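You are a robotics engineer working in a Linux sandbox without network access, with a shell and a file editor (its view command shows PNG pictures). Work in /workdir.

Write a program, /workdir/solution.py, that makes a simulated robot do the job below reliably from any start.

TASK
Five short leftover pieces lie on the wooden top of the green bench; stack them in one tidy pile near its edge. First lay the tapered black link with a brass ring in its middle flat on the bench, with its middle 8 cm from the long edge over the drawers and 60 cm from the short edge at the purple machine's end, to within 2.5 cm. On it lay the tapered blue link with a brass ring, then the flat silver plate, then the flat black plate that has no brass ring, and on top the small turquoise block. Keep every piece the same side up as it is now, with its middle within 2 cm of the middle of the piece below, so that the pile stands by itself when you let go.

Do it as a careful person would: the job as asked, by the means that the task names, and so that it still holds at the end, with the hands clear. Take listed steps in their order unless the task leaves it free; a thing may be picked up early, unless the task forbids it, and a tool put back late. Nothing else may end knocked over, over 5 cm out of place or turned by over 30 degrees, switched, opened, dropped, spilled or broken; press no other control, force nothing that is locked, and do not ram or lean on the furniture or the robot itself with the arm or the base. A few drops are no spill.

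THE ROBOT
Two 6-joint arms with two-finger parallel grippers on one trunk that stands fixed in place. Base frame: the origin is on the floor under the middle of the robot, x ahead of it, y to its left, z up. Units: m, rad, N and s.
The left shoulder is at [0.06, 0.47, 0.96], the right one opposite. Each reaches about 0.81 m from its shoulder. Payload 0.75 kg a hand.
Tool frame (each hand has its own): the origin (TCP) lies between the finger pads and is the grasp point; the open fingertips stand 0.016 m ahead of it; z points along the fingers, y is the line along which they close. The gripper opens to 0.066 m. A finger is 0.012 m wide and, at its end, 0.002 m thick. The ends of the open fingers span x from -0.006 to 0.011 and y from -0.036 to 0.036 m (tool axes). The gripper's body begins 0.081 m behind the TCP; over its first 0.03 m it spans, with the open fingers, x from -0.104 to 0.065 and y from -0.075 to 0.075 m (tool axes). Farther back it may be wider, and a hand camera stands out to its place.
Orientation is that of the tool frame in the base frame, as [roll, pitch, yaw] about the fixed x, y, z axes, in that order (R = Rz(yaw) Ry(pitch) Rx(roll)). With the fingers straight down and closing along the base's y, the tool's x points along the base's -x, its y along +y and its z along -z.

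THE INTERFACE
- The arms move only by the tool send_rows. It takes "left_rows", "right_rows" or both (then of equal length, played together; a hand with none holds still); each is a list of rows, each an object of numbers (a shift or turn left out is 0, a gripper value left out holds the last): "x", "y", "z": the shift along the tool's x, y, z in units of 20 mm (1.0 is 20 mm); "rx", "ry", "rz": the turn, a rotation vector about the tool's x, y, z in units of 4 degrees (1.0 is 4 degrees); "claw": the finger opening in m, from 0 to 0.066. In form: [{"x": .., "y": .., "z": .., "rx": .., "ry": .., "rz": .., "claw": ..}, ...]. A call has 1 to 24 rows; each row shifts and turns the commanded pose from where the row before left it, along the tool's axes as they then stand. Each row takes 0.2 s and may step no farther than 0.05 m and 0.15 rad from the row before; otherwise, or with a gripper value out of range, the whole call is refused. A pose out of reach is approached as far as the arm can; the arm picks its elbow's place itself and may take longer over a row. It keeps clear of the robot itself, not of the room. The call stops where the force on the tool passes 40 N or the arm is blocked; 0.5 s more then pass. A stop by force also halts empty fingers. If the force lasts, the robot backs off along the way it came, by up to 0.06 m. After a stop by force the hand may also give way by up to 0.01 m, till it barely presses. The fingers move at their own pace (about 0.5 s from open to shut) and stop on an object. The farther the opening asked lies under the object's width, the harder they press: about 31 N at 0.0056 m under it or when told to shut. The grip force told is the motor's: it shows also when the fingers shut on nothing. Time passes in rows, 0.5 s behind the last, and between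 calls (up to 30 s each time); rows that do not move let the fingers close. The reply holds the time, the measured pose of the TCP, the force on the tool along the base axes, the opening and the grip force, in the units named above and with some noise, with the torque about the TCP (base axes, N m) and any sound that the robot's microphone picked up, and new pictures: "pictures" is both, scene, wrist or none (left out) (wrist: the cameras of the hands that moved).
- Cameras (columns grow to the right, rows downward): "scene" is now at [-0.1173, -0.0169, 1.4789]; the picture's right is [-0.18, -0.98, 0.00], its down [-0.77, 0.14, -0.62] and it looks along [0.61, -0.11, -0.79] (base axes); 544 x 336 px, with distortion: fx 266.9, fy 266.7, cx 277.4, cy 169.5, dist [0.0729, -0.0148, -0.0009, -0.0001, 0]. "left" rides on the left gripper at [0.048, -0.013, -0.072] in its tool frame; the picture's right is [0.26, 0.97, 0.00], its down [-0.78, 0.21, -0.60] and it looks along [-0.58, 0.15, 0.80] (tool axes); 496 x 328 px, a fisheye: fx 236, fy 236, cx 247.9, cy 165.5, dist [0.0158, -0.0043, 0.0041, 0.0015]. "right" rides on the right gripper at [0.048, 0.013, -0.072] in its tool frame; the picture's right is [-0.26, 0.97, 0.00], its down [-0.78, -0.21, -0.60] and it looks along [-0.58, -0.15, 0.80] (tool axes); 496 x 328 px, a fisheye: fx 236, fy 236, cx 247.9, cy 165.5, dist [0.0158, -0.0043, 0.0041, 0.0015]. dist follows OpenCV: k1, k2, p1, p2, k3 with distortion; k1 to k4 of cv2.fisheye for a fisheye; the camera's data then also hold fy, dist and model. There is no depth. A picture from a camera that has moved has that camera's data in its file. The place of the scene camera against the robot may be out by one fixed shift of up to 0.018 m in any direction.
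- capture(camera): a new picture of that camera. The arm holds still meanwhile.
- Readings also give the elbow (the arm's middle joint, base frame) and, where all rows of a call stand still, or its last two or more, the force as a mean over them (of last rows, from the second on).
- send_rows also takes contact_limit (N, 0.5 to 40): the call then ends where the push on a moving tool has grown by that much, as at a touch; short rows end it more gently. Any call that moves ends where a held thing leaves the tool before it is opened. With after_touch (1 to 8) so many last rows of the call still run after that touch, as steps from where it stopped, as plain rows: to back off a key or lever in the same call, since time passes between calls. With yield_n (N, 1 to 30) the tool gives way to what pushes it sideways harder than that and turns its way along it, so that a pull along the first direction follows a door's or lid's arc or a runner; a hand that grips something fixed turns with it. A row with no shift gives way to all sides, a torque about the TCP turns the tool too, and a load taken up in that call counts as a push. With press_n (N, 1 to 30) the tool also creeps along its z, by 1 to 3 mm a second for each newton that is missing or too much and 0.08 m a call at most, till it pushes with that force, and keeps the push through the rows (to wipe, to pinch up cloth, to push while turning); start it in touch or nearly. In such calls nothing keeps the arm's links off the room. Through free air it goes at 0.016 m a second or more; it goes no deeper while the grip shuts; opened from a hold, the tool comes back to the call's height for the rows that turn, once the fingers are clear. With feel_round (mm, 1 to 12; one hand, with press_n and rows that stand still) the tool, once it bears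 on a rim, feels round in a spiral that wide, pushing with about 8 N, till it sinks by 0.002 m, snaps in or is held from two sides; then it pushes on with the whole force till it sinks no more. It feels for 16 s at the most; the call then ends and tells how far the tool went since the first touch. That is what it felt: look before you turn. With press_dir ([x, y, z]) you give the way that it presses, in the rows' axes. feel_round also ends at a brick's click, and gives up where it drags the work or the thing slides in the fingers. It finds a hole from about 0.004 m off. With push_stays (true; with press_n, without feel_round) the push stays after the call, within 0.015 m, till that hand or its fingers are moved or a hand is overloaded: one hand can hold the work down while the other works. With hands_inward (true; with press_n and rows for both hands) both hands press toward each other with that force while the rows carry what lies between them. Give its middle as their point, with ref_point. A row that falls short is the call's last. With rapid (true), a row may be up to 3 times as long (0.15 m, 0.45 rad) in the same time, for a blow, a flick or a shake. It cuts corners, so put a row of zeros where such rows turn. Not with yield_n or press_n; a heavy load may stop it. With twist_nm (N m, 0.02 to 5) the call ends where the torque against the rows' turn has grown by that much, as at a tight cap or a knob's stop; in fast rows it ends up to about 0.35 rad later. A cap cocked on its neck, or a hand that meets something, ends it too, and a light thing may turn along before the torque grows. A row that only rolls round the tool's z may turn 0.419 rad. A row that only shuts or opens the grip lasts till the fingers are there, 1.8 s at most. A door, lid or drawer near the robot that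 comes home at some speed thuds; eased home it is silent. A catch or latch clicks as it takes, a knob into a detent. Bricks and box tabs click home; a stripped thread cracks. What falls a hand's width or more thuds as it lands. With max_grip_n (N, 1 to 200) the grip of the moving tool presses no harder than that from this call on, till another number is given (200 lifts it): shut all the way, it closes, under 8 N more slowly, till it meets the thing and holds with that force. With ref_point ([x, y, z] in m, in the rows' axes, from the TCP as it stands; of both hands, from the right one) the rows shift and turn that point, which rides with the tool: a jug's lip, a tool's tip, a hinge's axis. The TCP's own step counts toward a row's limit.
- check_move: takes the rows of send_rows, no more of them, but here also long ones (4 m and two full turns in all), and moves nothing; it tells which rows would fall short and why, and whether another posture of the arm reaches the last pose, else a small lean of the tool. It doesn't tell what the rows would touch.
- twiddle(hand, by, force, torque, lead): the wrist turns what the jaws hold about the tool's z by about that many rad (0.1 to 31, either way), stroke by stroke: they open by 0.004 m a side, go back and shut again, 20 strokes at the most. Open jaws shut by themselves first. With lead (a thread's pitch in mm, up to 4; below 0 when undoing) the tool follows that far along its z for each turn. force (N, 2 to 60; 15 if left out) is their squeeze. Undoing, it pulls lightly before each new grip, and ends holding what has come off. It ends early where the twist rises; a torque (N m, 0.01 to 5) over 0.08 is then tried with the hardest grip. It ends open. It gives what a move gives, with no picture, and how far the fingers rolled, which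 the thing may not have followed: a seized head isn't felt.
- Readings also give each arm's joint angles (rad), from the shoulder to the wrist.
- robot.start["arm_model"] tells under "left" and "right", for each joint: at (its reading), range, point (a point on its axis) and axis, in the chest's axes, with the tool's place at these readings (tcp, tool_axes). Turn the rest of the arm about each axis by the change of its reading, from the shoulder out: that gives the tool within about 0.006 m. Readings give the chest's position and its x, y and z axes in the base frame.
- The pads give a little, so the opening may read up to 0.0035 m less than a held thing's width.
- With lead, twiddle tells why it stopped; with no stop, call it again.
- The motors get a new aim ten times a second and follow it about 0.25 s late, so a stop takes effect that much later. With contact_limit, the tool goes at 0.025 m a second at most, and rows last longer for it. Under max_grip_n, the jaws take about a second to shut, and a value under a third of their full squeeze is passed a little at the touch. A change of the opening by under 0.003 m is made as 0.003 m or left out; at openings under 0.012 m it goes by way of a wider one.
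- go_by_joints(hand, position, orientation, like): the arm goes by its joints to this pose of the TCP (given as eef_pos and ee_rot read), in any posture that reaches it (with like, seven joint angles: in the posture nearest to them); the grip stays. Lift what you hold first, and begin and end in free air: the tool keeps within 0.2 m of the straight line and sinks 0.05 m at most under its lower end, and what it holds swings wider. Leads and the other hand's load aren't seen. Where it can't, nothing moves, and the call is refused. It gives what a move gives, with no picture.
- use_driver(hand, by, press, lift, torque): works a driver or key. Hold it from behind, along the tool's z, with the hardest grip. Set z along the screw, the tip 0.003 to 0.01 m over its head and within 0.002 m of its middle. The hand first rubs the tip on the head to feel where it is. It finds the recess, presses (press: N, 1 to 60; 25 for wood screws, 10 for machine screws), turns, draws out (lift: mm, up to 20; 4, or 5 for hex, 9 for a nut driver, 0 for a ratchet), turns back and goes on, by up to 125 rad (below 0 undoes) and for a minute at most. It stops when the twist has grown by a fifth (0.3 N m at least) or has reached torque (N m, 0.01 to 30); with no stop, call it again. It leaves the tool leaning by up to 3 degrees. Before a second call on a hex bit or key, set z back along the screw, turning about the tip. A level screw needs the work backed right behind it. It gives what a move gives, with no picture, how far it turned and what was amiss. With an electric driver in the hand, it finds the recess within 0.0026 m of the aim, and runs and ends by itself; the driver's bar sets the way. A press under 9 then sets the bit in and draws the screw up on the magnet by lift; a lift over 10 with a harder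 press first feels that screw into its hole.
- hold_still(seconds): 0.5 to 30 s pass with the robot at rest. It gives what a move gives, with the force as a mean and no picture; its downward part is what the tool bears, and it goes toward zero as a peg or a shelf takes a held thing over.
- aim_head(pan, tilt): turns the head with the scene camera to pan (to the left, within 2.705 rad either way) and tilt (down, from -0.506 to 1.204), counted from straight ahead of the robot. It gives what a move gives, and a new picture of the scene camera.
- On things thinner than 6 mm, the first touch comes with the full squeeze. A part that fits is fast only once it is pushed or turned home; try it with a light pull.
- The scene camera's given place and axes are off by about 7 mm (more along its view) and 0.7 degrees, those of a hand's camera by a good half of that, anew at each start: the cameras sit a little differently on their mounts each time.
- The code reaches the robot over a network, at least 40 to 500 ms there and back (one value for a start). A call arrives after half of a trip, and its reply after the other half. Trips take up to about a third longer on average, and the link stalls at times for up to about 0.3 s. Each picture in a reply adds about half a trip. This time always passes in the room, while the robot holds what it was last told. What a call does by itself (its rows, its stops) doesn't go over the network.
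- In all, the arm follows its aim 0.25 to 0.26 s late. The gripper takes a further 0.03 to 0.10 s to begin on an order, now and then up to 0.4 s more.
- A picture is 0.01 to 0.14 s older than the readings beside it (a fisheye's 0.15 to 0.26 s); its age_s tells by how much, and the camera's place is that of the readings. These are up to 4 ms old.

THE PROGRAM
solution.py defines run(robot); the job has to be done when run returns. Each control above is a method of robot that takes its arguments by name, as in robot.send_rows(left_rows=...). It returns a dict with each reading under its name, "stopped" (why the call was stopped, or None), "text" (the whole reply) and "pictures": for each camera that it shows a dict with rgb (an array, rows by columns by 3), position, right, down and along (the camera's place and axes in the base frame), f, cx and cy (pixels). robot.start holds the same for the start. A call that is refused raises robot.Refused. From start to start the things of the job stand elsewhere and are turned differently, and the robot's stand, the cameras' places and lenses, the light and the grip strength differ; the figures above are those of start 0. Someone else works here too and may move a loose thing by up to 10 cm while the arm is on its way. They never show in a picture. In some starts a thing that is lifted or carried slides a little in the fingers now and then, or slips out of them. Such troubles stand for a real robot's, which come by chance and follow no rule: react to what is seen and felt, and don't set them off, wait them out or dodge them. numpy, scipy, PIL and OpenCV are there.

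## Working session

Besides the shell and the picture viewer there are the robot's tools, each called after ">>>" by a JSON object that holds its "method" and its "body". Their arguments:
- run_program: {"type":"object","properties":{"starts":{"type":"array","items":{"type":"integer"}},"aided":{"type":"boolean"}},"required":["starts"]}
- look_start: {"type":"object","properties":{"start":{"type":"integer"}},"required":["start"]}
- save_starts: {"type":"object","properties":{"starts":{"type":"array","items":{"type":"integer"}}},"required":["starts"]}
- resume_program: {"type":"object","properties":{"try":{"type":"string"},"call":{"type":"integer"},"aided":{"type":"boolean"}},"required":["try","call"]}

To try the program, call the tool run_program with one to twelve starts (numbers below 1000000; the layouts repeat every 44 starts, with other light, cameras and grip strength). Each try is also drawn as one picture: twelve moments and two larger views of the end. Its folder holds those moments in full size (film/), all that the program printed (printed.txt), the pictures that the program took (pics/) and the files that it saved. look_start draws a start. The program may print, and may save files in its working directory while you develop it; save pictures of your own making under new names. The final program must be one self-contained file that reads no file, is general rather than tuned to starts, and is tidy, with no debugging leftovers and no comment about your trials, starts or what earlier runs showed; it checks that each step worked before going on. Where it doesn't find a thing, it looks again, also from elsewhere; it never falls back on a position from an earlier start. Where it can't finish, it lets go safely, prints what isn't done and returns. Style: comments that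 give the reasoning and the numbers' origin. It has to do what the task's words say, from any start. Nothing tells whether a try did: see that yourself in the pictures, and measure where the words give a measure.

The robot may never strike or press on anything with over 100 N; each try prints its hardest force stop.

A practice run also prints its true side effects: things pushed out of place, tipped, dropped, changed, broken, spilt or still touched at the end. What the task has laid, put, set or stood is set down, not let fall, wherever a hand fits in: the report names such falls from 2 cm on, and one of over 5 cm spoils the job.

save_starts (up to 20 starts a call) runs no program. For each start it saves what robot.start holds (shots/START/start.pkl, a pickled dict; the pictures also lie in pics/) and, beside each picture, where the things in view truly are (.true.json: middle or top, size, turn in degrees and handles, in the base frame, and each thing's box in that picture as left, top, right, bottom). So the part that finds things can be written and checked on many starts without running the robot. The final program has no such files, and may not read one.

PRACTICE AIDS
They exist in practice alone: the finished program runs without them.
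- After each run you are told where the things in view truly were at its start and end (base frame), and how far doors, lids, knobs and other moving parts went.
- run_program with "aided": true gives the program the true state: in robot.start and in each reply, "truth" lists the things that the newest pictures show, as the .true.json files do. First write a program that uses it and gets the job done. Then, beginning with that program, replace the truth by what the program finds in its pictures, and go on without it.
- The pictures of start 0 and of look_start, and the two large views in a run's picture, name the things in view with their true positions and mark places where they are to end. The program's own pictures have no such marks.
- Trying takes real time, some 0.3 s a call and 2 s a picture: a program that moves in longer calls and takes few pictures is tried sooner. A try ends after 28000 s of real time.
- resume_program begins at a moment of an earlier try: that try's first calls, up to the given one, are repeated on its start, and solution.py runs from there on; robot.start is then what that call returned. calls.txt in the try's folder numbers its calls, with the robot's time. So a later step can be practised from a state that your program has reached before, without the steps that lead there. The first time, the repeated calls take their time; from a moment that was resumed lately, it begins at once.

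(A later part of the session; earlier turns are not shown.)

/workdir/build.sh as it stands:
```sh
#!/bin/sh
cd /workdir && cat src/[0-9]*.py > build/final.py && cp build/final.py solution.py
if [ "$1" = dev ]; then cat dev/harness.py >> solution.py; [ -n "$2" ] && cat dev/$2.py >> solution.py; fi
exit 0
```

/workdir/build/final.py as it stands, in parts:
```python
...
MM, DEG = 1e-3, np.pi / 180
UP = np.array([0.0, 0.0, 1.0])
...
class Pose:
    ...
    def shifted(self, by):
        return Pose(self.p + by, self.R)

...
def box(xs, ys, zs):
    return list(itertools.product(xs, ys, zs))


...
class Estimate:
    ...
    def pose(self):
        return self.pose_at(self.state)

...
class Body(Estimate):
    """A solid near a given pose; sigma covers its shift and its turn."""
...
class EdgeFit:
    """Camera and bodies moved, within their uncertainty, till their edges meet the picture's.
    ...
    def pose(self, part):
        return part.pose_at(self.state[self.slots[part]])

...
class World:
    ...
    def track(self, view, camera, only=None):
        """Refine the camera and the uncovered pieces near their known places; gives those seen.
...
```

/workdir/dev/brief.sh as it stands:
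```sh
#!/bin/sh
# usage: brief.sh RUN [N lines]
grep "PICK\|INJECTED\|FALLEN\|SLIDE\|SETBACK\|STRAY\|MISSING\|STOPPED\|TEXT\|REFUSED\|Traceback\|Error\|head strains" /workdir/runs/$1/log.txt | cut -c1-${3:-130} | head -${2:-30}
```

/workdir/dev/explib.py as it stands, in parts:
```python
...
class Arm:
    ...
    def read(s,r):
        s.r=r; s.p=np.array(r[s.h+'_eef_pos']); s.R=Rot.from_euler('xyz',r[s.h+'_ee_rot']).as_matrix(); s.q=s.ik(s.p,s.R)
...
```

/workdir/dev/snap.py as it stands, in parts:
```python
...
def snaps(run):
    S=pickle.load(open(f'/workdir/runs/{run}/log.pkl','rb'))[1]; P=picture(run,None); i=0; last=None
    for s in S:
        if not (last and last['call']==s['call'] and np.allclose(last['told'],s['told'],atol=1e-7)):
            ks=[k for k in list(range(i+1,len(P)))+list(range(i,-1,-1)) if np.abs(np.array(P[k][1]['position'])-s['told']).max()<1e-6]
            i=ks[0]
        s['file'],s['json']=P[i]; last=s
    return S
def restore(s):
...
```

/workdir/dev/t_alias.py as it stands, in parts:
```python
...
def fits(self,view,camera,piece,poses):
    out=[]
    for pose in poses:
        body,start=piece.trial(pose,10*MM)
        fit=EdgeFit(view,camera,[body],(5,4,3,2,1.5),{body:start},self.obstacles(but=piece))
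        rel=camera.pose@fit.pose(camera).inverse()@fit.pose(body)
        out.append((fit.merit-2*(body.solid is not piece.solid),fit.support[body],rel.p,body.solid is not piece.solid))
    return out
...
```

```bash
cd /workdir; python - <<'E'
import glob,re
n=0;m=0
for f in sorted(glob.glob('runs/029*/log.txt')):
    L=open(f).read().split('\n')
    for i,l in enumerate(L):
        if 'touch miss' in l and 'load su' in L[i+1]:
            n+=1
            if 'settle' in L[i+2] and 'grip' in L[i+3]:
                m+=1
                print(f[9:17],L[i+1].split('LOAD')[1][:75],'|',L[i+2][6:52],'|',L[i+4].split('::')[-1].split('|')[0][:0])
print(n,m)
E
for r in 533 534 568 558; do dev/brief.sh 029_start$r 30 110; echo; done
```

```text
start534 [81.8 596.2 41.9] tilt[-0.3 -0.7] err[-4.2 0.2 -0.1] 0.1 | settle n2 first [-1 1 -2] miss [0.2 -1.1 -0.1] | 
start540 [82.8 595.4 41.4] tilt[0.1 0.0] err[-2.2 -3.6 -0.6] -0.1 | settle n2 first [-0 1 -2] miss [-1.0 0.8 -0.7] | 
start545 [78.1 602.4 43.2] tilt[-0.1 1.2] err[-1.7 3.4 1.2] 0.0 | settle n3 first [-0 -0 -2] miss [-0.1 -0.4 0.9 | 
start549 [79.4 594.9 16.0] tilt[0.1 -0.4] err[-2.6 -1.1 -0.0] 0.1 | settle n4 first [-3 -1 -1] miss [0.2 0.2 -0.6] | 
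start550 [81.2 593.3 32.4] tilt[-0.0 -0.3] err[-2.8 -2.7 0.4] -0.0 | settle n1 first [-1 0 0] miss [-0.8 0.5 0.4] l | 
start558 [82.5 600.5 31.8] tilt[0.5 -0.1] err[-1.6 -0.5 -0.2] -0.4 | settle n2 first [-1 -1 -1] miss [0.7 -0.3 0.1] | 
start558 [82.7 600.8 43.6] tilt[0.7 0.3] err[-1.4 -0.2 0.6] 0.3 TILT1 | settle n2 first [0 0 -2] miss [0.1 0.5 -0.0] l | 
start568 [82.7 597.9 39.6] tilt[-0.3 -0.4] err[-3.3 2.0 -2.4] -0.1 | settle n1 first [0 -0 0] miss [0.3 -0.3 0.2] l | 
start569 [79.7 601.2 31.7] tilt[1.3 -0.4] err[-2.3 -0.9 -0.3] -0.4 TILT1 | settle n1 first [-0 -0 -1] miss [-0.1 -0.2 -1. | 
start571 [81.5 597.6 32.6] tilt[-0.0 -0.0] err[-1.5 -0.4 0.6] -0.1 | settle n2 first [0 1 -2] miss [-0.4 -0.0 -1.3] | 
62 10
  1 TEXT left joints allow a turn about the tool's z of: [3.665, -2.269] None
  7 TEXT right joints allow a turn about the tool's z of: [1.92, -4.014] None
 16 PICK black link left lean 30 skew 0 aside 0 q [-0.66 0.91 0.83 -0.46 1.09 -2.09]
 34 SETBACK in pick the fingers didn't get round the black link
 42 PICK black link left lean -22 skew 0 aside 0 q [-0.67 0.94 0.74 -0.36 1.21 1.02]
 83 PICK blue link left lean 0 skew 0 aside 0 q [-0.59 0.50 1.43 -0.06 1.20 -2.11]
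122 SLIDE[-34.6 20.0 0.0] silver plate right lean 12 skew 0 aside 0 q [0.65 0.92 0.72 -0.13 1.33 -2.48]
145 PICK silver plate right lean -45 skew 0 aside 7 q [0.45 0.75 1.26 0.86 0.93 -1.57]
152 FALLEN silver plate  sc 60/100 59/93 58/89 50/99 50/93 50/92 0/0 0/0 tilt [-0.0 0.0] silp[157 381 0] 89 er
152 SETBACK in pick the silver plate isn't where it was
159 SLIDE[-21.7 12.5 0.0] silver plate right lean 12 skew 0 aside 0 q [0.62 0.91 0.74 0.15 1.33 2.19]
182 PICK silver plate right lean 40 skew 0 aside 0 q [0.50 0.74 1.24 0.74 0.90 1.71]
219 PICK black plate left lean -0 skew 0 aside 0 q [-0.33 0.74 1.06 -0.05 1.33 -0.29]
257 PICK turquoise block left lean 22 skew 0 aside 0 q [-0.42 0.91 0.79 -0.42 1.29 -1.86]

  1 TEXT left joints allow a turn about the tool's z of: [3.665, -2.269] None
  7 TEXT right joints allow a turn about the tool's z of: [1.92, -4.014] None
 16 PICK black link left lean 12 skew 0 aside 0 q [-0.92 0.83 0.92 -0.13 1.23 -2.47]
 52 SLIDE[21.7 -12.5 0.0] blue link left lean -0 skew 0 aside 0 q [-0.46 0.61 1.22 0.02 1.31 -2.00]
 73 PICK blue link left lean 0 skew 0 aside 0 q [-0.46 0.72 1.08 0.02 1.34 1.14]
113 PICK silver plate right lean -45 skew 0 aside 7 q [0.42 0.76 1.23 0.89 0.99 -1.61]
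118 FALLEN silver plate  sc 26/100 27/100 27/100 33/100 34/100 37/100 40/100 41/100 tilt [-0.0 -0.0] silp[159 
118 SETBACK in pick the silver plate isn't where it was
125 PICK silver plate right lean 12 skew 0 aside 0 q [0.59 0.92 0.76 0.18 1.35 2.13]
165 PICK silver plate left lean -40 skew 0 aside 0 q [-1.05 1.00 0.75 0.26 0.74 -0.37]
201 PICK black plate left lean 12 skew 0 aside 0 q [-0.44 0.54 1.39 -0.08 1.41 -0.39]
237 PICK turquoise block left lean -45 skew 20 aside 0 q [-0.44 1.07 0.66 -0.65 0.92 1.08]

  1 TEXT left joints allow a turn about the tool's z of: [3.491, -2.618] None
  7 TEXT right joints allow a turn about the tool's z of: [2.967, -2.967] None
 15 PICK black link left lean -45 skew 0 aside 0 q [-0.41 1.10 0.60 -0.77 1.19 1.37]
 23 FALLEN black link  sc 61/100 64/100 54/100 66/82 48/100 60/100 0/0 0/0 tilt [-0.0 0.0] blal[219 590 -0] 86
 23 SETBACK in pick the black link isn't where it was
 31 PICK black link left lean 40 skew 0 aside 4 q [-0.44 1.15 0.50 -0.70 1.26 -1.83]
 67 PICK blue link left lean -0 skew 0 aside 0 q [-0.51 0.27 1.78 -0.04 1.09 1.08]
 75 FALLEN blue link  sc 63/53 63/46 0/11 0/10 0/10 0/9 0/10 0/11 tilt [-0.0 -0.0] blul[11 791 0] 90 err[-46.9
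 75 SETBACK in pick the blue link isn't where it was
 83 PICK blue link left lean 0 skew 0 aside 0 q [-0.26 0.29 1.74 -0.03 1.09 -1.80]
124 PICK silver plate left lean -40 skew 0 aside 0 q [-0.88 1.02 0.72 -0.57 0.88 0.92]
157 PICK black plate left lean 12 skew 0 aside 0 q [-0.25 0.81 0.93 -0.09 1.58 -0.24]
195 PICK turquoise block left lean 12 skew 0 aside 0 q [-0.44 0.69 1.15 -0.24 1.21 -1.93]

  1 TEXT left joints allow a turn about the tool's z of: [4.014, -1.92] None
  8 TEXT right joints allow a turn about the tool's z of: [1.92, -4.014] None
 17 PICK black link right lean 12 skew 0 aside 0 q [0.74 0.92 0.75 0.16 1.33 2.28]
 60 PICK blue link left lean 22 skew 0 aside 0 q [-0.82 0.55 1.41 -0.33 0.92 -2.22]
 97 SLIDE[-12.5 21.7 0.0] silver plate right lean -0 skew 0 aside 0 q [0.63 0.56 1.33 -0.01 1.29 -0.95]
116 PICK silver plate right lean 12 skew 0 aside 0 q [0.60 0.52 1.43 0.19 1.11 2.10]
156 PICK black plate left lean -22 skew 0 aside 0 q [-0.56 0.60 1.34 0.25 0.89 -0.68]
163 FALLEN black plate  sc 81/53 88/56 71/55 54/58 71/31 72/36 66/33 73/38 tilt [-0.0 0.0] blap[268 878 0] 0 e
163 SETBACK in pick the black plate isn't where it was
170 PICK black plate left lean -22 skew 0 aside 0 q [-0.40 0.64 1.28 0.20 0.89 -0.52]
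210 PICK turquoise block left lean 22 skew 0 aside 0 q [-0.71 0.82 0.96 -0.32 1.12 -2.16]
```

```bash
cd /workdir; ./build.sh; export PYTHONPATH=$PYTHONPATH:dev; cat > dev/t_sunk.py <<'E'
from snap import *
def sunk(view,eye,solid,left):
    cam=Body(None,eye,[1e-6]*3+[.5*DEG]*3); fits={}
    for drop in (0,10,16):
        body=Body(solid,left.shifted(-drop*MM*UP),[5*MM,5*MM,2*MM,1*DEG,1*DEG,5*DEG])
        fits[drop]=max((EdgeFit(view,cam,[body],(10,6,4,3,2,1.5),{body:np.array((x*MM,y*MM,0,0,0,0))}) for x,y,_ in box((-6,0,6),(-6,0,6),[0])),key=lambda f:f.merit),body
    return [(d,round(f.merit,1),round(f.support[b],2),round((f.pose(b).p-left.p)[2]*1e3,1)) for d,(f,b) in fits.items()]
def main(run):
    try: S=snaps(run)
    except Exception as e: return []
    out=[]
    for a,b in zip(S,S[1:]):
        if a['arm'] and a['arm']['load'] and b['arm'] and not b['arm']['load'] and 'fallen' not in b and 'only' not in b:
            w,v,cam,arm=restore(b); p=[p for p in w.pieces if p.name==a['arm']['load'][0]][0]
            if not p.under: continue
            eye=cam.pose; r=[]
            for up in (0,10):
                r.append(sunk(v,eye.shifted(0*UP),p.solid,p.pose.shifted(up*MM*UP)))
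            seen=w.track(v,cam)
            out.append((run,b['call'],p.name,p in seen,r))
    return out
from multiprocessing import Pool
runs=sorted(f[5:-8] for f in glob.glob('runs/0*/log.pkl') if int(f[5:8])>=17)
with Pool(2) as P: R=sum(P.map(main,runs),[])
pickle.dump(R,open('/tmp/sunk.pkl','wb'))
print(len(R),'not seen',sum(not r[3] for r in R))
for k in (0,1):
    z=np.array([max(r[4][k],key=lambda t:t[1])[3] for r in R]); print(k,np.percentile(z,[0,1,5,50,95,99,100]))
for r in R:
    z0,z1=[max(x,key=lambda t:t[1])[3] for x in r[4]]
    if z0<-3.5 or z1>-6.5 or not r[3]: print(r[:4],z0,z1,[t[1:3] for t in r[4][0]])
E
OMP_NUM_THREADS=1 timeout 575 python dev/t_sunk.py | sed 's/np.float64//g' | head -50
```

```text
228 not seen 5
0 [-14.  -10.9  -2.    0.2   1.7   4.3   5.7]
1 [-18.8 -14.5 -11.7  -9.9  -8.4  -4.6  -3. ]
('017_start104', 139, 'silver plate', False) 4.7 -3.8 [((57.6), (0.99)), ((34.3), (0.99)), ((32.8), (0.54))]
('017_start134', 244, 'turquoise block', True) 5.7 -3.0 [((41.5), (0.91)), ((37.8), (0.8)), ((35.0), (0.8))]
('017_start137', 317, 'turquoise block', True) -14.0 -8.9 [((41.7), (0.82)), ((29.5), (0.93)), ((45.9), (0.86))]
('017_start149', 115, 'blue link', False) 4.5 -4.1 [((43.7), (0.91)), ((28.7), (0.56)), ((30.5), (0.59))]
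('017_start149', 150, 'silver plate', False) 1.0 -9.0 [((27.3), (0.59)), ((24.5), (0.54)), ((24.2), (0.49))]
('017_start149', 262, 'turquoise block', True) -11.4 -9.3 [((39.9), (0.8)), ((41.4), (0.84)), ((39.6), (0.81))]
('017_start97', 238, 'turquoise block', True) -5.3 -14.7 [((46.3), (0.88)), ((48.2), (0.94)), ((40.1), (0.8))]
('018_start137', 252, 'turquoise block', True) -13.5 -11.1 [((42.6), (0.91)), ((34.8), (0.88)), ((42.9), (0.8))]
('018_start188', 209, 'turquoise block', True) 3.9 -6.1 [((38.4), (0.8)), ((25.2), (0.5)), ((24.8), (0.55))]
('018_start193', 128, 'silver plate', False) 1.5 -8.5 [((33.0), (0.72)), ((27.5), (0.5)), ((27.9), (0.52))]
('024_start41', 366, 'turquoise block', True) -9.4 -18.8 [((44.2), (0.84)), ((51.5), (0.91)), ((46.4), (0.89))]
('029_start567', 191, 'black plate', False) 1.9 -11.7 [((44.1), (0.97)), ((40.2), (0.84)), ((30.8), (0.57))]
```

```bash
cd /workdir; cp -r src dev/src_029; ./build.sh dev
```

```text
(no output)
```

>>> {"method": "run_program", "body": {"starts": [616,617,618,619,620,623,624,625,626,627,629,630], "aided": true}}

```text
start 616: the program ran to its end; ended at 393 s after 215 calls; force stops 0; side effects: none; picture: runs/030_start616/film.png
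truly, at the start (base frame, m): rocker link middle [0.523, -0.029, 0.908], turned 90.0 degrees; wheel bench middle [0.694, 0.2, 0.45], turned -90.0 degrees; rocker link middle [0.531, 0.23, 0.908], turned 90.0 degrees; brake adapter middle [0.428, -0.197, 0.905], turned 90.0 degrees; brake adapter middle [0.499, 0.4, 0.905], turned -180.0 degrees; hose block middle [0.553, 0.083, 0.91], turned 90.0 degrees; spoke threader crank middle [0.6, -0.553, 0.944], turned to 0.0 degrees (shut 0.0, open 360.0); thread rolling die middle [0.615, -0.454, 0.962], turned to 0.0 degrees (shut 0.0, open 360.0); spoke clamp jaw middle [0.572, -0.38, 0.965], slid to 0.0 (shut 0.0, open 0.034); spoke clamp lever middle [0.64, -0.38, 1.002], turned to 0.0 degrees (shut 0.0, open 60.0)
truly, at the end (base frame, m): rocker link middle [0.434, 0.001, 0.908], turned 90.0 degrees; wheel bench middle [0.694, 0.2, 0.45], turned -90.0 degrees; rocker link middle [0.435, 0.0, 0.924], turned 89.0 degrees; brake adapter middle [0.435, 0.001, 0.937], turned 89.0 degrees; brake adapter middle [0.436, 0.001, 0.947], turned -91.0 degrees; hose block middle [0.437, -0.001, 0.962], turned 89.0 degrees; red spoke key middle [0.45, 0.7, 0.904], turned -70.0 degrees; spoke tension meter middle [0.45, 0.597, 0.91], turned -90.0 degrees; rim feeler middle [0.638, 0.78, 1.09], slid to 0.0 (shut 0.0, open 0.02); spoke threader crank middle [0.6, -0.553, 0.944], turned to 0.0 degrees (shut 0.0, open 360.0)
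truly, parts that move: spoke threader crank turns from 0 (shut) to 360 (open) degrees: 0 at the start, 0 to 0 on the way, 0 at the end; thread rolling die turns from 0 (shut) to 360 (open) degrees: 0 at the start, 0 to 0 on the way, 0 at the end; spoke clamp jaw slides from 0 (shut) to 34 (open) mm: 0 at the start, 0 to 0 on the way, 0 at the end; spoke clamp lever turns from 0 (shut) to 60 (open) degrees: 0 at the start, 0 to 0 on the way, 0 at the end; rim feeler slides from 0 (shut) to 20 (open) mm: 0 at the start, 0 to 0 on the way, 0 at the end; rotor feeler slides from 0 (shut) to 20 (open) mm: 0 at the start, 0 to 0 on the way, 0 at the end; rotor on the gauge turns from 0 (shut) to 360 (open) degrees: 0 at the start, 0 to 0 on the way, 0 at the end; wheel bench upper right drawer slides from 0 (shut) to 380 (open) mm: 0 at the start, 0 to 0 on the way, 0 at the end
The pile stands.

start 617: the program ran to its end; ended at 449 s after 226 calls; force stops 0; side effects: none; picture: runs/030_start617/film.png
truly, at the start (base frame, m): rocker link middle [0.313, -0.097, 0.908], turned 90.0 degrees; wheel bench middle [0.644, 0.2, 0.45], turned -90.0 degrees; rocker link middle [0.34, 0.185, 0.908], turned 90.0 degrees; brake adapter middle [0.483, -0.25, 0.905], turned 90.0 degrees; brake adapter middle [0.56, 0.288, 0.905], turned -180.0 degrees; hose block middle [0.605, 0.116, 0.91], turned 90.0 degrees; spoke clamp jaw middle [0.522, -0.38, 0.965], slid to 0.0 (shut 0.0, open 0.034); spoke tension meter middle [0.46, 0.5, 0.91], turned -90.0 degrees; gauge needle middle [0.722, 0.095, 1.07], turned to 135.0 degrees (shut 0.0, open 270.0); rotor feeler middle [0.714, 0.075, 0.995], slid to 0.0 (shut 0.0, open 0.02); spoke clamp lever middle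 [0.59, -0.38, 1.002], turned to 0.0 degrees (shut 0.0, open 60.0)
truly, at the end (base frame, m): rocker link middle [0.384, 0.003, 0.908], turned 91.0 degrees; wheel bench middle [0.644, 0.2, 0.45], turned -90.0 degrees; rocker link middle [0.386, 0.001, 0.924], turned 92.0 degrees; brake adapter middle [0.385, 0.004, 0.937], turned 92.0 degrees; brake adapter middle [0.383, 0.002, 0.947], turned 92.0 degrees; hose block middle [0.384, 0.0, 0.962], turned 92.0 degrees; red spoke key middle [0.4, 0.7, 0.904], turned -70.0 degrees; rim feeler middle [0.588, 0.78, 1.09], slid to 0.0 (shut 0.0, open 0.02); spoke tension meter middle [0.46, 0.5, 0.91], turned -90.0 degrees; spoke threader crank middle [0.55, -0.553, 0.944], turned to 0.0 degrees (shut 0.0, open 360.0); thread rolling die middle [0.564, -0.454, 0.962], turned to 0.0 degrees (shut 0.0, open 360.0)
truly, parts that move: spoke clamp jaw slides from 0 (shut) to 34 (open) mm: 0 at the start, 0 to 0 on the way, 0 at the end; gauge needle turns from 0 (shut) to 270 (open) degrees: 135 at the start, 135 to 135 on the way, 135 at the end; rotor feeler slides from 0 (shut) to 20 (open) mm: 0 at the start, 0 to 0 on the way, 0 at the end; spoke clamp lever turns from 0 (shut) to 60 (open) degrees: 0 at the start, 0 to 0 on the way, 0 at the end; spoke threader crank turns from 0 (shut) to 360 (open) degrees: 0 at the start, 0 to 0 on the way, 0 at the end; thread rolling die turns from 0 (shut) to 360 (open) degrees: 0 at the start, 0 to 0 on the way, 0 at the end; rim feeler slides from 0 (shut) to 20 (open) mm: 0 at the start, 0 to 0 on the way, 0 at the end; wheel bench upper right drawer slides from 0 (shut) to 380 (open) mm: 0 at the start, 0 to 0 on the way, 0 at the end
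The pile stands.

start 618: the program ran to its end; ended at 564 s after 295 calls; force stops 0; side effects: none; picture: runs/030_start618/film.png
truly, at the start (base frame, m): rocker link middle [0.419, 0.106, 0.908], turned 90.0 degrees; wheel bench middle [0.644, 0.25, 0.45], turned -90.0 degrees; rocker link middle [0.457, 0.305, 0.908], turned 90.0 degrees; brake adapter middle [0.47, -0.175, 0.905], turned 90.0 degrees; brake adapter middle [0.474, 0.397, 0.905], turned -180.0 degrees; hose block middle [0.551, 0.114, 0.91], turned 90.0 degrees; spoke clamp jaw middle [0.522, -0.33, 0.965], slid to 0.0 (shut 0.0, open 0.034); spoke clamp lever middle [0.59, -0.33, 1.002], turned to 0.0 degrees (shut 0.0, open 60.0); wheel bench upper right drawer middle [0.541, -0.114, 0.714], slid to 0.0 (shut 0.0, open 0.38)
truly, at the end (base frame, m): rocker link middle [0.38, 0.048, 0.908], turned 89.0 degrees; wheel bench middle [0.644, 0.25, 0.45], turned -90.0 degrees; rocker link middle [0.381, 0.049, 0.924], turned 89.0 degrees; brake adapter middle [0.383, 0.054, 0.937], turned 89.0 degrees; brake adapter middle [0.386, 0.052, 0.947], turned -91.0 degrees; hose block middle [0.386, 0.051, 0.962], turned 89.0 degrees; red spoke key middle [0.4, 0.75, 0.904], turned -70.0 degrees; spoke tension meter middle [0.4, 0.598, 0.91], turned -90.0 degrees; rim feeler middle [0.588, 0.83, 1.09], slid to 0.0 (shut 0.0, open 0.02); spoke threader crank middle [0.55, -0.503, 0.944], turned to 0.0 degrees (shut 0.0, open 360.0)
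truly, parts that move: spoke clamp jaw slides from 0 (shut) to 34 (open) mm: 0 at the start, 0 to 0 on the way, 0 at the end; spoke clamp lever turns from 0 (shut) to 60 (open) degrees: 0 at the start, 0 to 0 on the way, 0 at the end; wheel bench upper right drawer slides from 0 (shut) to 380 (open) mm: 0 at the start, 0 to 0 on the way, 0 at the end; spoke threader crank turns from 0 (shut) to 360 (open) degrees: 0 at the start, 0 to 0 on the way, 0 at the end; thread rolling die turns from 0 (shut) to 360 (open) degrees: 0 at the start, 0 to 0 on the way, 0 at the end; rim feeler slides from 0 (shut) to 20 (open) mm: 0 at the start, 0 to 0 on the way, 0 at the end; rotor feeler slides from 0 (shut) to 20 (open) mm: 0 at the start, 0 to 0 on the way, 0 at the end; rotor on the gauge turns from 0 (shut) to 360 (open) degrees: 0 at the start, 0 to 0 on the way, 0 at the end
Setback: the blue link isn't where it was
Setback: stopped in row 6 (left hand): the held thing left the tool; the commanded pose is now the measured one
The pile stands.

start 619: the program ran to its end; ended at 381 s after 205 calls; force stops 0; side effects: none; picture: runs/030_start619/film.png
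truly, at the start (base frame, m): rocker link middle [0.376, 0.011, 0.908], turned 90.0 degrees; wheel bench middle [0.594, 0.25, 0.45], turned -90.0 degrees; rocker link middle [0.412, 0.194, 0.908], turned 90.0 degrees; brake adapter middle [0.279, -0.225, 0.905], turned 90.0 degrees; brake adapter middle [0.378, 0.374, 0.905], turned -180.0 degrees; hose block middle [0.521, 0.062, 0.91], turned 90.0 degrees; spoke clamp jaw middle [0.472, -0.33, 0.965], slid to 0.0 (shut 0.0, open 0.034); gauge needle middle [0.672, 0.145, 1.07], turned to 135.0 degrees (shut 0.0, open 270.0); rotor feeler middle [0.664, 0.125, 0.995], slid to 0.0 (shut 0.0, open 0.02); spoke clamp lever middle [0.54, -0.33, 1.002], turned to 0.0 degrees (shut 0.0, open 60.0); wheel bench upper right drawer middle [0.491, -0.114, 0.714], slid to 0.0 (shut 0.0, open 0.38); rag middle [0.68, -0.147, 0.903], its own corners [[0.749, -0.216, 0.906], [0.751, -0.079, 0.905], [0.613, -0.076, 0.903], [0.61, -0.215, 0.904]], 100% lying open
truly, at the end (base frame, m): rocker link middle [0.333, 0.049, 0.908], turned 90.0 degrees; wheel bench middle [0.594, 0.25, 0.45], turned -90.0 degrees; rocker link middle [0.332, 0.051, 0.924], turned 89.0 degrees; brake adapter middle [0.333, 0.053, 0.937], turned 89.0 degrees; brake adapter middle [0.334, 0.052, 0.947], turned -91.0 degrees; hose block middle [0.336, 0.052, 0.962], turned 89.0 degrees; red spoke key middle [0.35, 0.75, 0.904], turned -70.0 degrees; spoke tension meter middle [0.35, 0.594, 0.91], turned -90.0 degrees; rim feeler middle [0.538, 0.83, 1.09], slid to 0.0 (shut 0.0, open 0.02); spoke threader crank middle [0.5, -0.503, 0.944], turned to 0.0 degrees (shut 0.0, open 360.0); thread rolling die middle [0.515, -0.404, 0.962], turned to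 0.0 degrees (shut 0.0, open 360.0)
truly, parts that move: spoke clamp jaw slides from 0 (shut) to 34 (open) mm: 0 at the start, 0 to 0 on the way, 0 at the end; gauge needle turns from 0 (shut) to 270 (open) degrees: 135 at the start, 135 to 135 on the way, 135 at the end; rotor feeler slides from 0 (shut) to 20 (open) mm: 0 at the start, 0 to 0 on the way, 0 at the end; spoke clamp lever turns from 0 (shut) to 60 (open) degrees: 0 at the start, 0 to 0 on the way, 0 at the end; wheel bench upper right drawer slides from 0 (shut) to 380 (open) mm: 0 at the start, 0 to 0 on the way, 0 at the end; thread rolling die turns from 0 (shut) to 360 (open) degrees: 0 at the start, 0 to 0 on the way, 0 at the end; spoke threader crank turns from 0 (shut) to 360 (open) degrees: 0 at the start, 0 to 0 on the way, 0 at the end; rim feeler slides from 0 (shut) to 20 (open) mm: 0 at the start, 0 to 0 on the way, 0 at the end
The pile stands.

start 620: the program ran to its end; ended at 486 s after 225 calls; force stops 0; side effects: none; picture: runs/030_start620/film.png
truly, at the start (base frame, m): rocker link middle [0.467, -0.035, 0.908], turned 90.0 degrees; wheel bench middle [0.644, 0.25, 0.45], turned -90.0 degrees; rocker link middle [0.384, 0.186, 0.908], turned 90.0 degrees; brake adapter middle [0.468, -0.141, 0.905], turned 90.0 degrees; brake adapter middle [0.553, 0.193, 0.905], turned -180.0 degrees; hose block middle [0.511, 0.096, 0.91], turned 90.0 degrees; spoke clamp jaw middle [0.522, -0.33, 0.965], slid to 0.0 (shut 0.0, open 0.034); gauge needle middle [0.722, 0.145, 1.07], turned to 135.0 degrees (shut 0.0, open 270.0); wheel bench upper right drawer middle [0.541, -0.114, 0.714], slid to 0.0 (shut 0.0, open 0.38); rotor feeler middle [0.714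, 0.125, 0.995], slid to 0.0 (shut 0.0, open 0.02); spoke tension meter middle [0.466, 0.55, 0.91], turned -90.0 degrees
truly, at the end (base frame, m): rocker link middle [0.385, 0.051, 0.908], turned 90.0 degrees; wheel bench middle [0.644, 0.25, 0.45], turned -90.0 degrees; rocker link middle [0.384, 0.05, 0.924], turned 89.0 degrees; brake adapter middle [0.386, 0.051, 0.937], turned 89.0 degrees; brake adapter middle [0.386, 0.052, 0.947], turned 89.0 degrees; hose block middle [0.387, 0.049, 0.962], turned 89.0 degrees; red spoke key middle [0.4, 0.75, 0.904], turned -70.0 degrees; spoke tension meter middle [0.466, 0.55, 0.91], turned -90.0 degrees; rim feeler middle [0.588, 0.83, 1.09], slid to 0.0 (shut 0.0, open 0.02); spoke threader crank middle [0.55, -0.503, 0.944], turned to 0.0 degrees (shut 0.0, open 360.0)
truly, parts that move: spoke clamp jaw slides from 0 (shut) to 34 (open) mm: 0 at the start, 0 to 0 on the way, 0 at the end; gauge needle turns from 0 (shut) to 270 (open) degrees: 135 at the start, 135 to 135 on the way, 135 at the end; wheel bench upper right drawer slides from 0 (shut) to 380 (open) mm: 0 at the start, 0 to 0 on the way, 0 at the end; rotor feeler slides from 0 (shut) to 20 (open) mm: 0 at the start, 0 to 0 on the way, 0 at the end; spoke threader crank turns from 0 (shut) to 360 (open) degrees: 0 at the start, 0 to 0 on the way, 0 at the end; rim feeler slides from 0 (shut) to 20 (open) mm: 0 at the start, 0 to 0 on the way, 0 at the end; spoke clamp lever turns from 0 (shut) to 60 (open) degrees: 0 at the start, 0 to 0 on the way, 0 at the end; thread rolling die turns from 0 (shut) to 360 (open) degrees: 0 at the start, 0 to 0 on the way, 0 at the end
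The pile stands.

start 623: the program ran to its end; ended at 511 s after 237 calls; force stops 0; side effects: none; picture: runs/030_start623/film.png
truly, at the start (base frame, m): rocker link middle [0.358, -0.151, 0.908], turned 90.0 degrees; wheel bench middle [0.594, 0.05, 0.45], turned -90.0 degrees; rocker link middle [0.303, 0.046, 0.908], turned 90.0 degrees; brake adapter middle [0.41, -0.274, 0.905], turned 90.0 degrees; brake adapter middle [0.471, 0.171, 0.905], turned -180.0 degrees; hose block middle [0.459, -0.131, 0.91], turned 90.0 degrees; spoke tension meter middle [0.35, 0.42, 0.91], turned -90.0 degrees; gauge needle middle [0.672, -0.055, 1.07], turned to 135.0 degrees (shut 0.0, open 270.0); rotor feeler middle [0.664, -0.075, 0.995], slid to 0.0 (shut 0.0, open 0.02); spoke clamp jaw middle [0.472, -0.53, 0.965], slid to 0.0 (shut 0.0, open 0.034); spoke clamp lever middle [0.54, -0.53, 1.002], turned to 0.0 degrees (shut 0.0, open 60.0)
truly, at the end (base frame, m): rocker link middle [0.332, -0.149, 0.908], turned 90.0 degrees; wheel bench middle [0.594, 0.05, 0.45], turned -90.0 degrees; rocker link middle [0.333, -0.147, 0.924], turned 90.0 degrees; brake adapter middle [0.333, -0.146, 0.937], turned 90.0 degrees; brake adapter middle [0.334, -0.15, 0.947], turned 90.0 degrees; hose block middle [0.334, -0.15, 0.962], turned 90.0 degrees; red spoke key middle [0.35, 0.55, 0.904], turned -70.0 degrees; rim feeler middle [0.538, 0.63, 1.09], slid to 0.0 (shut 0.0, open 0.02); spoke threader crank middle [0.5, -0.703, 0.944], turned to 0.0 degrees (shut 0.0, open 360.0); spoke clamp jaw middle [0.472, -0.53, 0.965], slid to 0.0 (shut 0.0, open 0.034); thread rolling die middle [0.514, -0.604, 0.962], turned to 0.0 degrees (shut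 0.0, open 360.0); spoke clamp lever middle [0.54, -0.53, 1.002], turned to 0.0 degrees (shut 0.0, open 60.0); spoke tension meter middle [0.35, 0.42, 0.91], turned -90.0 degrees
truly, parts that move: gauge needle turns from 0 (shut) to 270 (open) degrees: 135 at the start, 135 to 135 on the way, 135 at the end; rotor feeler slides from 0 (shut) to 20 (open) mm: 0 at the start, 0 to 0 on the way, 0 at the end; spoke clamp jaw slides from 0 (shut) to 34 (open) mm: 0 at the start, 0 to 0 on the way, 0 at the end; spoke clamp lever turns from 0 (shut) to 60 (open) degrees: 0 at the start, 0 to 0 on the way, 0 at the end; rim feeler slides from 0 (shut) to 20 (open) mm: 0 at the start, 0 to 0 on the way, 0 at the end; spoke threader crank turns from 0 (shut) to 360 (open) degrees: 0 at the start, 0 to 0 on the way, 0 at the end; thread rolling die turns from 0 (shut) to 360 (open) degrees: 0 at the start, 0 to 0 on the way, 0 at the end; rotor on the gauge turns from 0 (shut) to 360 (open) degrees: 0 at the start, 0 to 0 on the way, 0 at the end
Setback: stopped in row 5 (left hand): the held thing left the tool; the commanded pose is now the measured one
The pile stands.

start 624: the program ran to its end; ended at 389 s after 203 calls; force stops 0; side effects: none; picture: runs/030_start624/film.png
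truly, at the start (base frame, m): rocker link middle [0.397, 0.031, 0.908], turned 90.0 degrees; wheel bench middle [0.644, 0.25, 0.45], turned -90.0 degrees; rocker link middle [0.489, 0.081, 0.908], turned 90.0 degrees; brake adapter middle [0.462, -0.144, 0.905], turned 90.0 degrees; brake adapter middle [0.352, 0.315, 0.905], turned -180.0 degrees; hose block middle [0.595, 0.188, 0.91], turned 90.0 degrees; spoke clamp jaw middle [0.522, -0.33, 0.965], slid to 0.0 (shut 0.0, open 0.034); spoke clamp lever middle [0.59, -0.33, 1.002], turned to 0.0 degrees (shut 0.0, open 60.0); gauge needle middle [0.722, 0.145, 1.07], turned to 135.0 degrees (shut 0.0, open 270.0); rotor feeler middle [0.714, 0.125, 0.995], slid to 0.0 (shut 0.0, open 0.02); spoke tension meter middle [0.456, 0.55, 0.91], turned -90.0 degrees; wheel bench upper right drawer middle [0.541, -0.114, 0.714], slid to 0.0 (shut 0.0, open 0.38)
truly, at the end (base frame, m): rocker link middle [0.385, 0.05, 0.908], turned 90.0 degrees; wheel bench middle [0.644, 0.25, 0.45], turned -90.0 degrees; rocker link middle [0.386, 0.046, 0.924], turned 91.0 degrees; brake adapter middle [0.388, 0.047, 0.937], turned 91.0 degrees; brake adapter middle [0.39, 0.046, 0.947], turned -90.0 degrees; hose block middle [0.391, 0.045, 0.962], turned 91.0 degrees; red spoke key middle [0.4, 0.75, 0.904], turned -70.0 degrees; spoke tension meter middle [0.456, 0.55, 0.91], turned -90.0 degrees; rim feeler middle [0.588, 0.83, 1.09], slid to 0.0 (shut 0.0, open 0.02); spoke threader crank middle [0.55, -0.503, 0.944], turned to 0.0 degrees (shut 0.0, open 360.0)
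truly, parts that move: spoke clamp jaw slides from 0 (shut) to 34 (open) mm: 0 at the start, 0 to 0 on the way, 0 at the end; spoke clamp lever turns from 0 (shut) to 60 (open) degrees: 0 at the start, 0 to 0 on the way, 0 at the end; gauge needle turns from 0 (shut) to 270 (open) degrees: 135 at the start, 135 to 135 on the way, 135 at the end; rotor feeler slides from 0 (shut) to 20 (open) mm: 0 at the start, 0 to 0 on the way, 0 at the end; wheel bench upper right drawer slides from 0 (shut) to 380 (open) mm: 0 at the start, 0 to 0 on the way, 0 at the end; spoke threader crank turns from 0 (shut) to 360 (open) degrees: 0 at the start, 0 to 0 on the way, 0 at the end; rim feeler slides from 0 (shut) to 20 (open) mm: 0 at the start, 0 to 0 on the way, 0 at the end; rotor on the gauge turns from 0 (shut) to 360 (open) degrees: 0 at the start, 0 to 0 on the way, 0 at the end
The pile stands.

start 625: the program ran to its end; ended at 558 s after 261 calls; force stops 0; side effects: none; picture: runs/030_start625/film.png
truly, at the start (base frame, m): rocker link middle [0.357, -0.068, 0.908], turned 90.0 degrees; wheel bench middle [0.594, 0.15, 0.45], turned -90.0 degrees; rocker link middle [0.472, 0.155, 0.908], turned 90.0 degrees; brake adapter middle [0.434, -0.275, 0.905], turned 90.0 degrees; brake adapter middle [0.474, 0.067, 0.905], turned -180.0 degrees; hose block middle [0.574, -0.112, 0.91], turned 90.0 degrees; gauge needle middle [0.672, 0.045, 1.07], turned to 135.0 degrees (shut 0.0, open 270.0); rotor feeler middle [0.664, 0.025, 0.995], slid to 0.0 (shut 0.0, open 0.02); spoke clamp jaw middle [0.472, -0.43, 0.965], slid to 0.0 (shut 0.0, open 0.034); spoke tension meter middle [0.402, 0.45, 0.91], turned -90.0 degrees; spoke clamp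 lever middle [0.54, -0.43, 1.002], turned to 0.0 degrees (shut 0.0, open 60.0)
truly, at the end (base frame, m): rocker link middle [0.332, -0.048, 0.908], turned 90.0 degrees; wheel bench middle [0.594, 0.15, 0.45], turned -90.0 degrees; rocker link middle [0.335, -0.049, 0.924], turned 91.0 degrees; brake adapter middle [0.336, -0.048, 0.937], turned 92.0 degrees; brake adapter middle [0.334, -0.05, 0.947], turned 91.0 degrees; hose block middle [0.336, -0.046, 0.962], turned 91.0 degrees; red spoke key middle [0.35, 0.65, 0.904], turned -70.0 degrees; rim feeler middle [0.538, 0.73, 1.09], slid to 0.0 (shut 0.0, open 0.02); spoke threader crank middle [0.5, -0.603, 0.944], turned to 0.0 degrees (shut 0.0, open 360.0); spoke tension meter middle [0.402, 0.45, 0.91], turned -90.0 degrees; thread rolling die middle [0.515, -0.504, 0.962], turned to 0.0 degrees (shut 0.0, open 360.0); spoke clamp jaw middle [0.472, -0.43, 0.965], slid to 0.0 (shut 0.0, open 0.034); spoke clamp lever middle [0.54, -0.43, 1.002], turned to 0.0 degrees (shut 0.0, open 60.0)
truly, parts that move: gauge needle turns from 0 (shut) to 270 (open) degrees: 135 at the start, 135 to 135 on the way, 135 at the end; rotor feeler slides from 0 (shut) to 20 (open) mm: 0 at the start, 0 to 0 on the way, 0 at the end; spoke clamp jaw slides from 0 (shut) to 34 (open) mm: 0 at the start, 0 to 0 on the way, 0 at the end; spoke clamp lever turns from 0 (shut) to 60 (open) degrees: 0 at the start, 0 to 0 on the way, 0 at the end; spoke threader crank turns from 0 (shut) to 360 (open) degrees: 0 at the start, 0 to 0 on the way, 0 at the end; thread rolling die turns from 0 (shut) to 360 (open) degrees: 0 at the start, 0 to 0 on the way, 0 at the end; rim feeler slides from 0 (shut) to 20 (open) mm: 0 at the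 start, 0 to 0 on the way, 0 at the end; rotor on the gauge turns from 0 (shut) to 360 (open) degrees: 0 at the start, 0 to 0 on the way, 0 at the end
Setback: the turquoise block is out of this grip's reach
The pile stands.

start 626: the program ran to its end; ended at 491 s after 225 calls; force stops 0; side effects: none; picture: runs/030_start626/film.png
truly, at the start (base frame, m): rocker link middle [0.385, 0.13, 0.908], turned 90.0 degrees; wheel bench middle [0.644, 0.3, 0.45], turned -90.0 degrees; rocker link middle [0.478, 0.336, 0.908], turned 90.0 degrees; brake adapter middle [0.389, -0.086, 0.905], turned 90.0 degrees; brake adapter middle [0.428, 0.464, 0.905], turned -180.0 degrees; hose block middle [0.578, 0.117, 0.91], turned 90.0 degrees; spoke clamp jaw middle [0.522, -0.28, 0.965], slid to 0.0 (shut 0.0, open 0.034); spoke clamp lever middle [0.59, -0.28, 1.002], turned to 0.0 degrees (shut 0.0, open 60.0); spoke tension meter middle [0.4, 0.661, 0.91], turned -90.0 degrees; wheel bench upper right drawer middle [0.541, -0.064, 0.714], slid to 0.0 (shut 0.0, open 0.38); gauge needle middle [0.722, 0.195, 1.07], turned to 135.0 degrees (shut 0.0, open 270.0)
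truly, at the end (base frame, m): rocker link middle [0.382, 0.099, 0.908], turned 90.0 degrees; wheel bench middle [0.644, 0.3, 0.45], turned -90.0 degrees; rocker link middle [0.383, 0.098, 0.924], turned 90.0 degrees; brake adapter middle [0.38, 0.099, 0.937], turned 90.0 degrees; brake adapter middle [0.381, 0.097, 0.947], turned -90.0 degrees; hose block middle [0.38, 0.095, 0.962], turned 90.0 degrees; spoke tension meter middle [0.4, 0.661, 0.91], turned -90.0 degrees; red spoke key middle [0.4, 0.8, 0.904], turned -70.0 degrees; rim feeler middle [0.588, 0.88, 1.09], slid to 0.0 (shut 0.0, open 0.02); spoke threader crank middle [0.55, -0.453, 0.944], turned to 0.0 degrees (shut 0.0, open 360.0)
truly, parts that move: spoke clamp jaw slides from 0 (shut) to 34 (open) mm: 0 at the start, 0 to 0 on the way, 0 at the end; spoke clamp lever turns from 0 (shut) to 60 (open) degrees: 0 at the start, 0 to 0 on the way, 0 at the end; wheel bench upper right drawer slides from 0 (shut) to 380 (open) mm: 0 at the start, 0 to 0 on the way, 0 at the end; gauge needle turns from 0 (shut) to 270 (open) degrees: 135 at the start, 135 to 135 on the way, 135 at the end; rim feeler slides from 0 (shut) to 20 (open) mm: 0 at the start, 0 to 0 on the way, 0 at the end; thread rolling die turns from 0 (shut) to 360 (open) degrees: 0 at the start, 0 to 0 on the way, 0 at the end; spoke threader crank turns from 0 (shut) to 360 (open) degrees: 0 at the start, 0 to 0 on the way, 0 at the end; rotor feeler slides from 0 (shut) to 20 (open) mm: 0 at the start, 0 to 0 on the way, 0 at the end
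The pile stands.

start 627: the program ran to its end; ended at 557 s after 279 calls; force stops 0; side effects: none; picture: runs/030_start627/film.png
truly, at the start (base frame, m): rocker link middle [0.3, -0.141, 0.908], turned 90.0 degrees; wheel bench middle [0.594, 0.15, 0.45], turned -90.0 degrees; rocker link middle [0.335, 0.143, 0.908], turned 90.0 degrees; brake adapter middle [0.369, -0.178, 0.905], turned 90.0 degrees; brake adapter middle [0.455, 0.106, 0.905], turned -180.0 degrees; hose block middle [0.546, -0.085, 0.91], turned 90.0 degrees; gauge needle middle [0.672, 0.045, 1.07], turned to 135.0 degrees (shut 0.0, open 270.0); rotor feeler middle [0.664, 0.025, 0.995], slid to 0.0 (shut 0.0, open 0.02); spoke clamp jaw middle [0.472, -0.43, 0.965], slid to 0.0 (shut 0.0, open 0.034); spoke tension meter middle [0.403, 0.45, 0.91], turned -90.0 degrees; spoke clamp lever middle [0.54, -0.43, 1.002], turned to 0.0 degrees (shut 0.0, open 60.0)
truly, at the end (base frame, m): rocker link middle [0.333, -0.048, 0.908], turned 90.0 degrees; wheel bench middle [0.594, 0.15, 0.45], turned -90.0 degrees; rocker link middle [0.334, -0.051, 0.924], turned 90.0 degrees; brake adapter middle [0.334, -0.05, 0.937], turned 90.0 degrees; brake adapter middle [0.335, -0.052, 0.947], turned 89.0 degrees; hose block middle [0.336, -0.053, 0.962], turned 89.0 degrees; red spoke key middle [0.35, 0.65, 0.904], turned -70.0 degrees; rim feeler middle [0.538, 0.73, 1.09], slid to 0.0 (shut 0.0, open 0.02); spoke threader crank middle [0.5, -0.603, 0.944], turned to 0.0 degrees (shut 0.0, open 360.0); spoke tension meter middle [0.403, 0.45, 0.91], turned -90.0 degrees; thread rolling die middle [0.514, -0.504, 0.962], turned to 0.0 degrees (shut 0.0, open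 360.0); spoke clamp jaw middle [0.472, -0.43, 0.965], slid to 0.0 (shut 0.0, open 0.034); spoke clamp lever middle [0.54, -0.43, 1.002], turned to 0.0 degrees (shut 0.0, open 60.0)
truly, parts that move: gauge needle turns from 0 (shut) to 270 (open) degrees: 135 at the start, 135 to 135 on the way, 135 at the end; rotor feeler slides from 0 (shut) to 20 (open) mm: 0 at the start, 0 to 0 on the way, 0 at the end; spoke clamp jaw slides from 0 (shut) to 34 (open) mm: 0 at the start, 0 to 0 on the way, 0 at the end; spoke clamp lever turns from 0 (shut) to 60 (open) degrees: 0 at the start, 0 to 0 on the way, 0 at the end; wheel in the truing stand turns from 0 (shut) to 360 (open) degrees: 0 at the start, 0 to 0 on the way, 0 at the end; rim feeler slides from 0 (shut) to 20 (open) mm: 0 at the start, 0 to 0 on the way, 0 at the end; spoke threader crank turns from 0 (shut) to 360 (open) degrees: 0 at the start, 0 to 0 on the way, 0 at the end; thread rolling die turns from 0 (shut) to 360 (open) degrees: 0 at the start, 0 to 0 on the way, 0 at the end
Setback: the black link isn't where it was
Setback: stopped in row 5 (right hand): the held thing left the tool; the commanded pose is now the measured one
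Setback: the turquoise block is out of this grip's reach
The pile stands.

start 629: the program ran to its end; ended at 557 s after 307 calls; force stops 0; side effects: none; picture: runs/030_start629/film.png
truly, at the start (base frame, m): rocker link middle [0.451, -0.07, 0.908], turned 90.0 degrees; wheel bench middle [0.594, 0.15, 0.45], turned -90.0 degrees; rocker link middle [0.386, 0.129, 0.908], turned 90.0 degrees; brake adapter middle [0.364, -0.316, 0.905], turned 90.0 degrees; brake adapter middle [0.476, 0.235, 0.905], turned -180.0 degrees; hose block middle [0.528, -0.112, 0.91], turned 90.0 degrees; spoke clamp jaw middle [0.472, -0.43, 0.965], slid to 0.0 (shut 0.0, open 0.034); spoke clamp lever middle [0.54, -0.43, 1.002], turned to 0.0 degrees (shut 0.0, open 60.0); wheel bench upper right drawer middle [0.491, -0.214, 0.714], slid to 0.0 (shut 0.0, open 0.38); rotor feeler middle [0.664, 0.025, 0.995], slid to 0.0 (shut 0.0, open 0.02); thread rolling die middle [0.514, -0.504, 0.962], turned to 0.0 degrees (shut 0.0, open 360.0); rag middle [0.68, -0.247, 0.903], its own corners [[0.749, -0.317, 0.906], [0.751, -0.179, 0.905], [0.612, -0.176, 0.903], [0.61, -0.315, 0.904]], 100% lying open; spoke tension meter middle [0.456, 0.45, 0.91], turned -90.0 degrees
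truly, at the end (base frame, m): rocker link middle [0.332, -0.045, 0.908], turned 90.0 degrees; wheel bench middle [0.594, 0.15, 0.45], turned -90.0 degrees; rocker link middle [0.335, -0.049, 0.924], turned 90.0 degrees; brake adapter middle [0.334, -0.046, 0.937], turned 90.0 degrees; brake adapter middle [0.333, -0.047, 0.947], turned -91.0 degrees; hose block middle [0.333, -0.045, 0.962], turned 89.0 degrees; red spoke key middle [0.35, 0.65, 0.904], turned -70.0 degrees; rim feeler middle [0.538, 0.73, 1.09], slid to 0.0 (shut 0.0, open 0.02); spoke threader crank middle [0.5, -0.603, 0.944], turned to 0.0 degrees (shut 0.0, open 360.0); thread rolling die middle [0.514, -0.504, 0.962], turned to 0.0 degrees (shut 0.0, open 360.0); spoke clamp jaw middle [0.472, -0.43, 0.965], slid to 0.0 (shut 0.0, open 0.034); spoke tension meter middle [0.456, 0.45, 0.91], turned -90.0 degrees; spoke clamp lever middle [0.54, -0.43, 1.002], turned to 0.0 degrees (shut 0.0, open 60.0)
truly, parts that move: spoke clamp jaw slides from 0 (shut) to 34 (open) mm: 0 at the start, 0 to 0 on the way, 0 at the end; spoke clamp lever turns from 0 (shut) to 60 (open) degrees: 0 at the start, 0 to 0 on the way, 0 at the end; wheel bench upper right drawer slides from 0 (shut) to 380 (open) mm: 0 at the start, 0 to 0 on the way, 0 at the end; rotor feeler slides from 0 (shut) to 20 (open) mm: 0 at the start, 0 to 0 on the way, 0 at the end; thread rolling die turns from 0 (shut) to 360 (open) degrees: 0 at the start, 0 to 0 on the way, 0 at the end; spoke threader crank turns from 0 (shut) to 360 (open) degrees: 0 at the start, 0 to 0 on the way, 0 at the end; rim feeler slides from 0 (shut) to 20 (open) mm: 0 at the start, 0 to 0 on the way, 0 at the end; rotor on the gauge turns from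 0 (shut) to 360 (open) degrees: 0 at the start, 0 to 0 on the way, 0 at the end
Setback: stopped in row 4 (left hand): the held thing left the tool; the commanded pose is now the measured one
Setback: the right hand is held up
The pile stands.

start 630: the program ran to its end; ended at 448 s after 230 calls; force stops 0; side effects: none; picture: runs/030_start630/film.png
truly, at the start (base frame, m): rocker link middle [0.334, 0.036, 0.908], turned 90.0 degrees; wheel bench middle [0.644, 0.25, 0.45], turned -90.0 degrees; rocker link middle [0.347, 0.16, 0.908], turned 90.0 degrees; brake adapter middle [0.479, -0.307, 0.905], turned 90.0 degrees; brake adapter middle [0.49, 0.306, 0.905], turned -180.0 degrees; hose block middle [0.559, 0.181, 0.91], turned 90.0 degrees; spoke tension meter middle [0.462, 0.55, 0.91], turned -90.0 degrees; spoke clamp jaw middle [0.522, -0.33, 0.965], slid to 0.0 (shut 0.0, open 0.034); gauge needle middle [0.722, 0.145, 1.07], turned to 135.0 degrees (shut 0.0, open 270.0); rotor feeler middle [0.714, 0.125, 0.995], slid to 0.0 (shut 0.0, open 0.02); spoke clamp lever middle [0.59, -0.33, 1.002], turned to 0.0 degrees (shut 0.0, open 60.0); wheel bench upper right drawer middle [0.541, -0.114, 0.714], slid to 0.0 (shut 0.0, open 0.38)
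truly, at the end (base frame, m): rocker link middle [0.382, 0.049, 0.908], turned 89.0 degrees; wheel bench middle [0.644, 0.25, 0.45], turned -90.0 degrees; rocker link middle [0.381, 0.049, 0.924], turned 89.0 degrees; brake adapter middle [0.383, 0.052, 0.937], turned -91.0 degrees; brake adapter middle [0.384, 0.054, 0.947], turned 90.0 degrees; hose block middle [0.384, 0.052, 0.962], turned 88.0 degrees; red spoke key middle [0.4, 0.75, 0.904], turned -70.0 degrees; spoke tension meter middle [0.462, 0.55, 0.91], turned -90.0 degrees; rim feeler middle [0.588, 0.83, 1.09], slid to 0.0 (shut 0.0, open 0.02); spoke threader crank middle [0.55, -0.503, 0.944], turned to 0.0 degrees (shut 0.0, open 360.0)
truly, parts that move: spoke clamp jaw slides from 0 (shut) to 34 (open) mm: 0 at the start, 0 to 0 on the way, 0 at the end; gauge needle turns from 0 (shut) to 270 (open) degrees: 135 at the start, 135 to 135 on the way, 135 at the end; rotor feeler slides from 0 (shut) to 20 (open) mm: 0 at the start, 0 to 0 on the way, 0 at the end; spoke clamp lever turns from 0 (shut) to 60 (open) degrees: 0 at the start, 0 to 0 on the way, 0 at the end; wheel bench upper right drawer slides from 0 (shut) to 380 (open) mm: 0 at the start, 0 to 0 on the way, 0 at the end; thread rolling die turns from 0 (shut) to 360 (open) degrees: 0 at the start, 0 to 0 on the way, 0 at the end; spoke threader crank turns from 0 (shut) to 360 (open) degrees: 0 at the start, 0 to 0 on the way, 0 at the end; rim feeler slides from 0 (shut) to 20 (open) mm: 0 at the start, 0 to 0 on the way, 0 at the end
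The pile stands.
```

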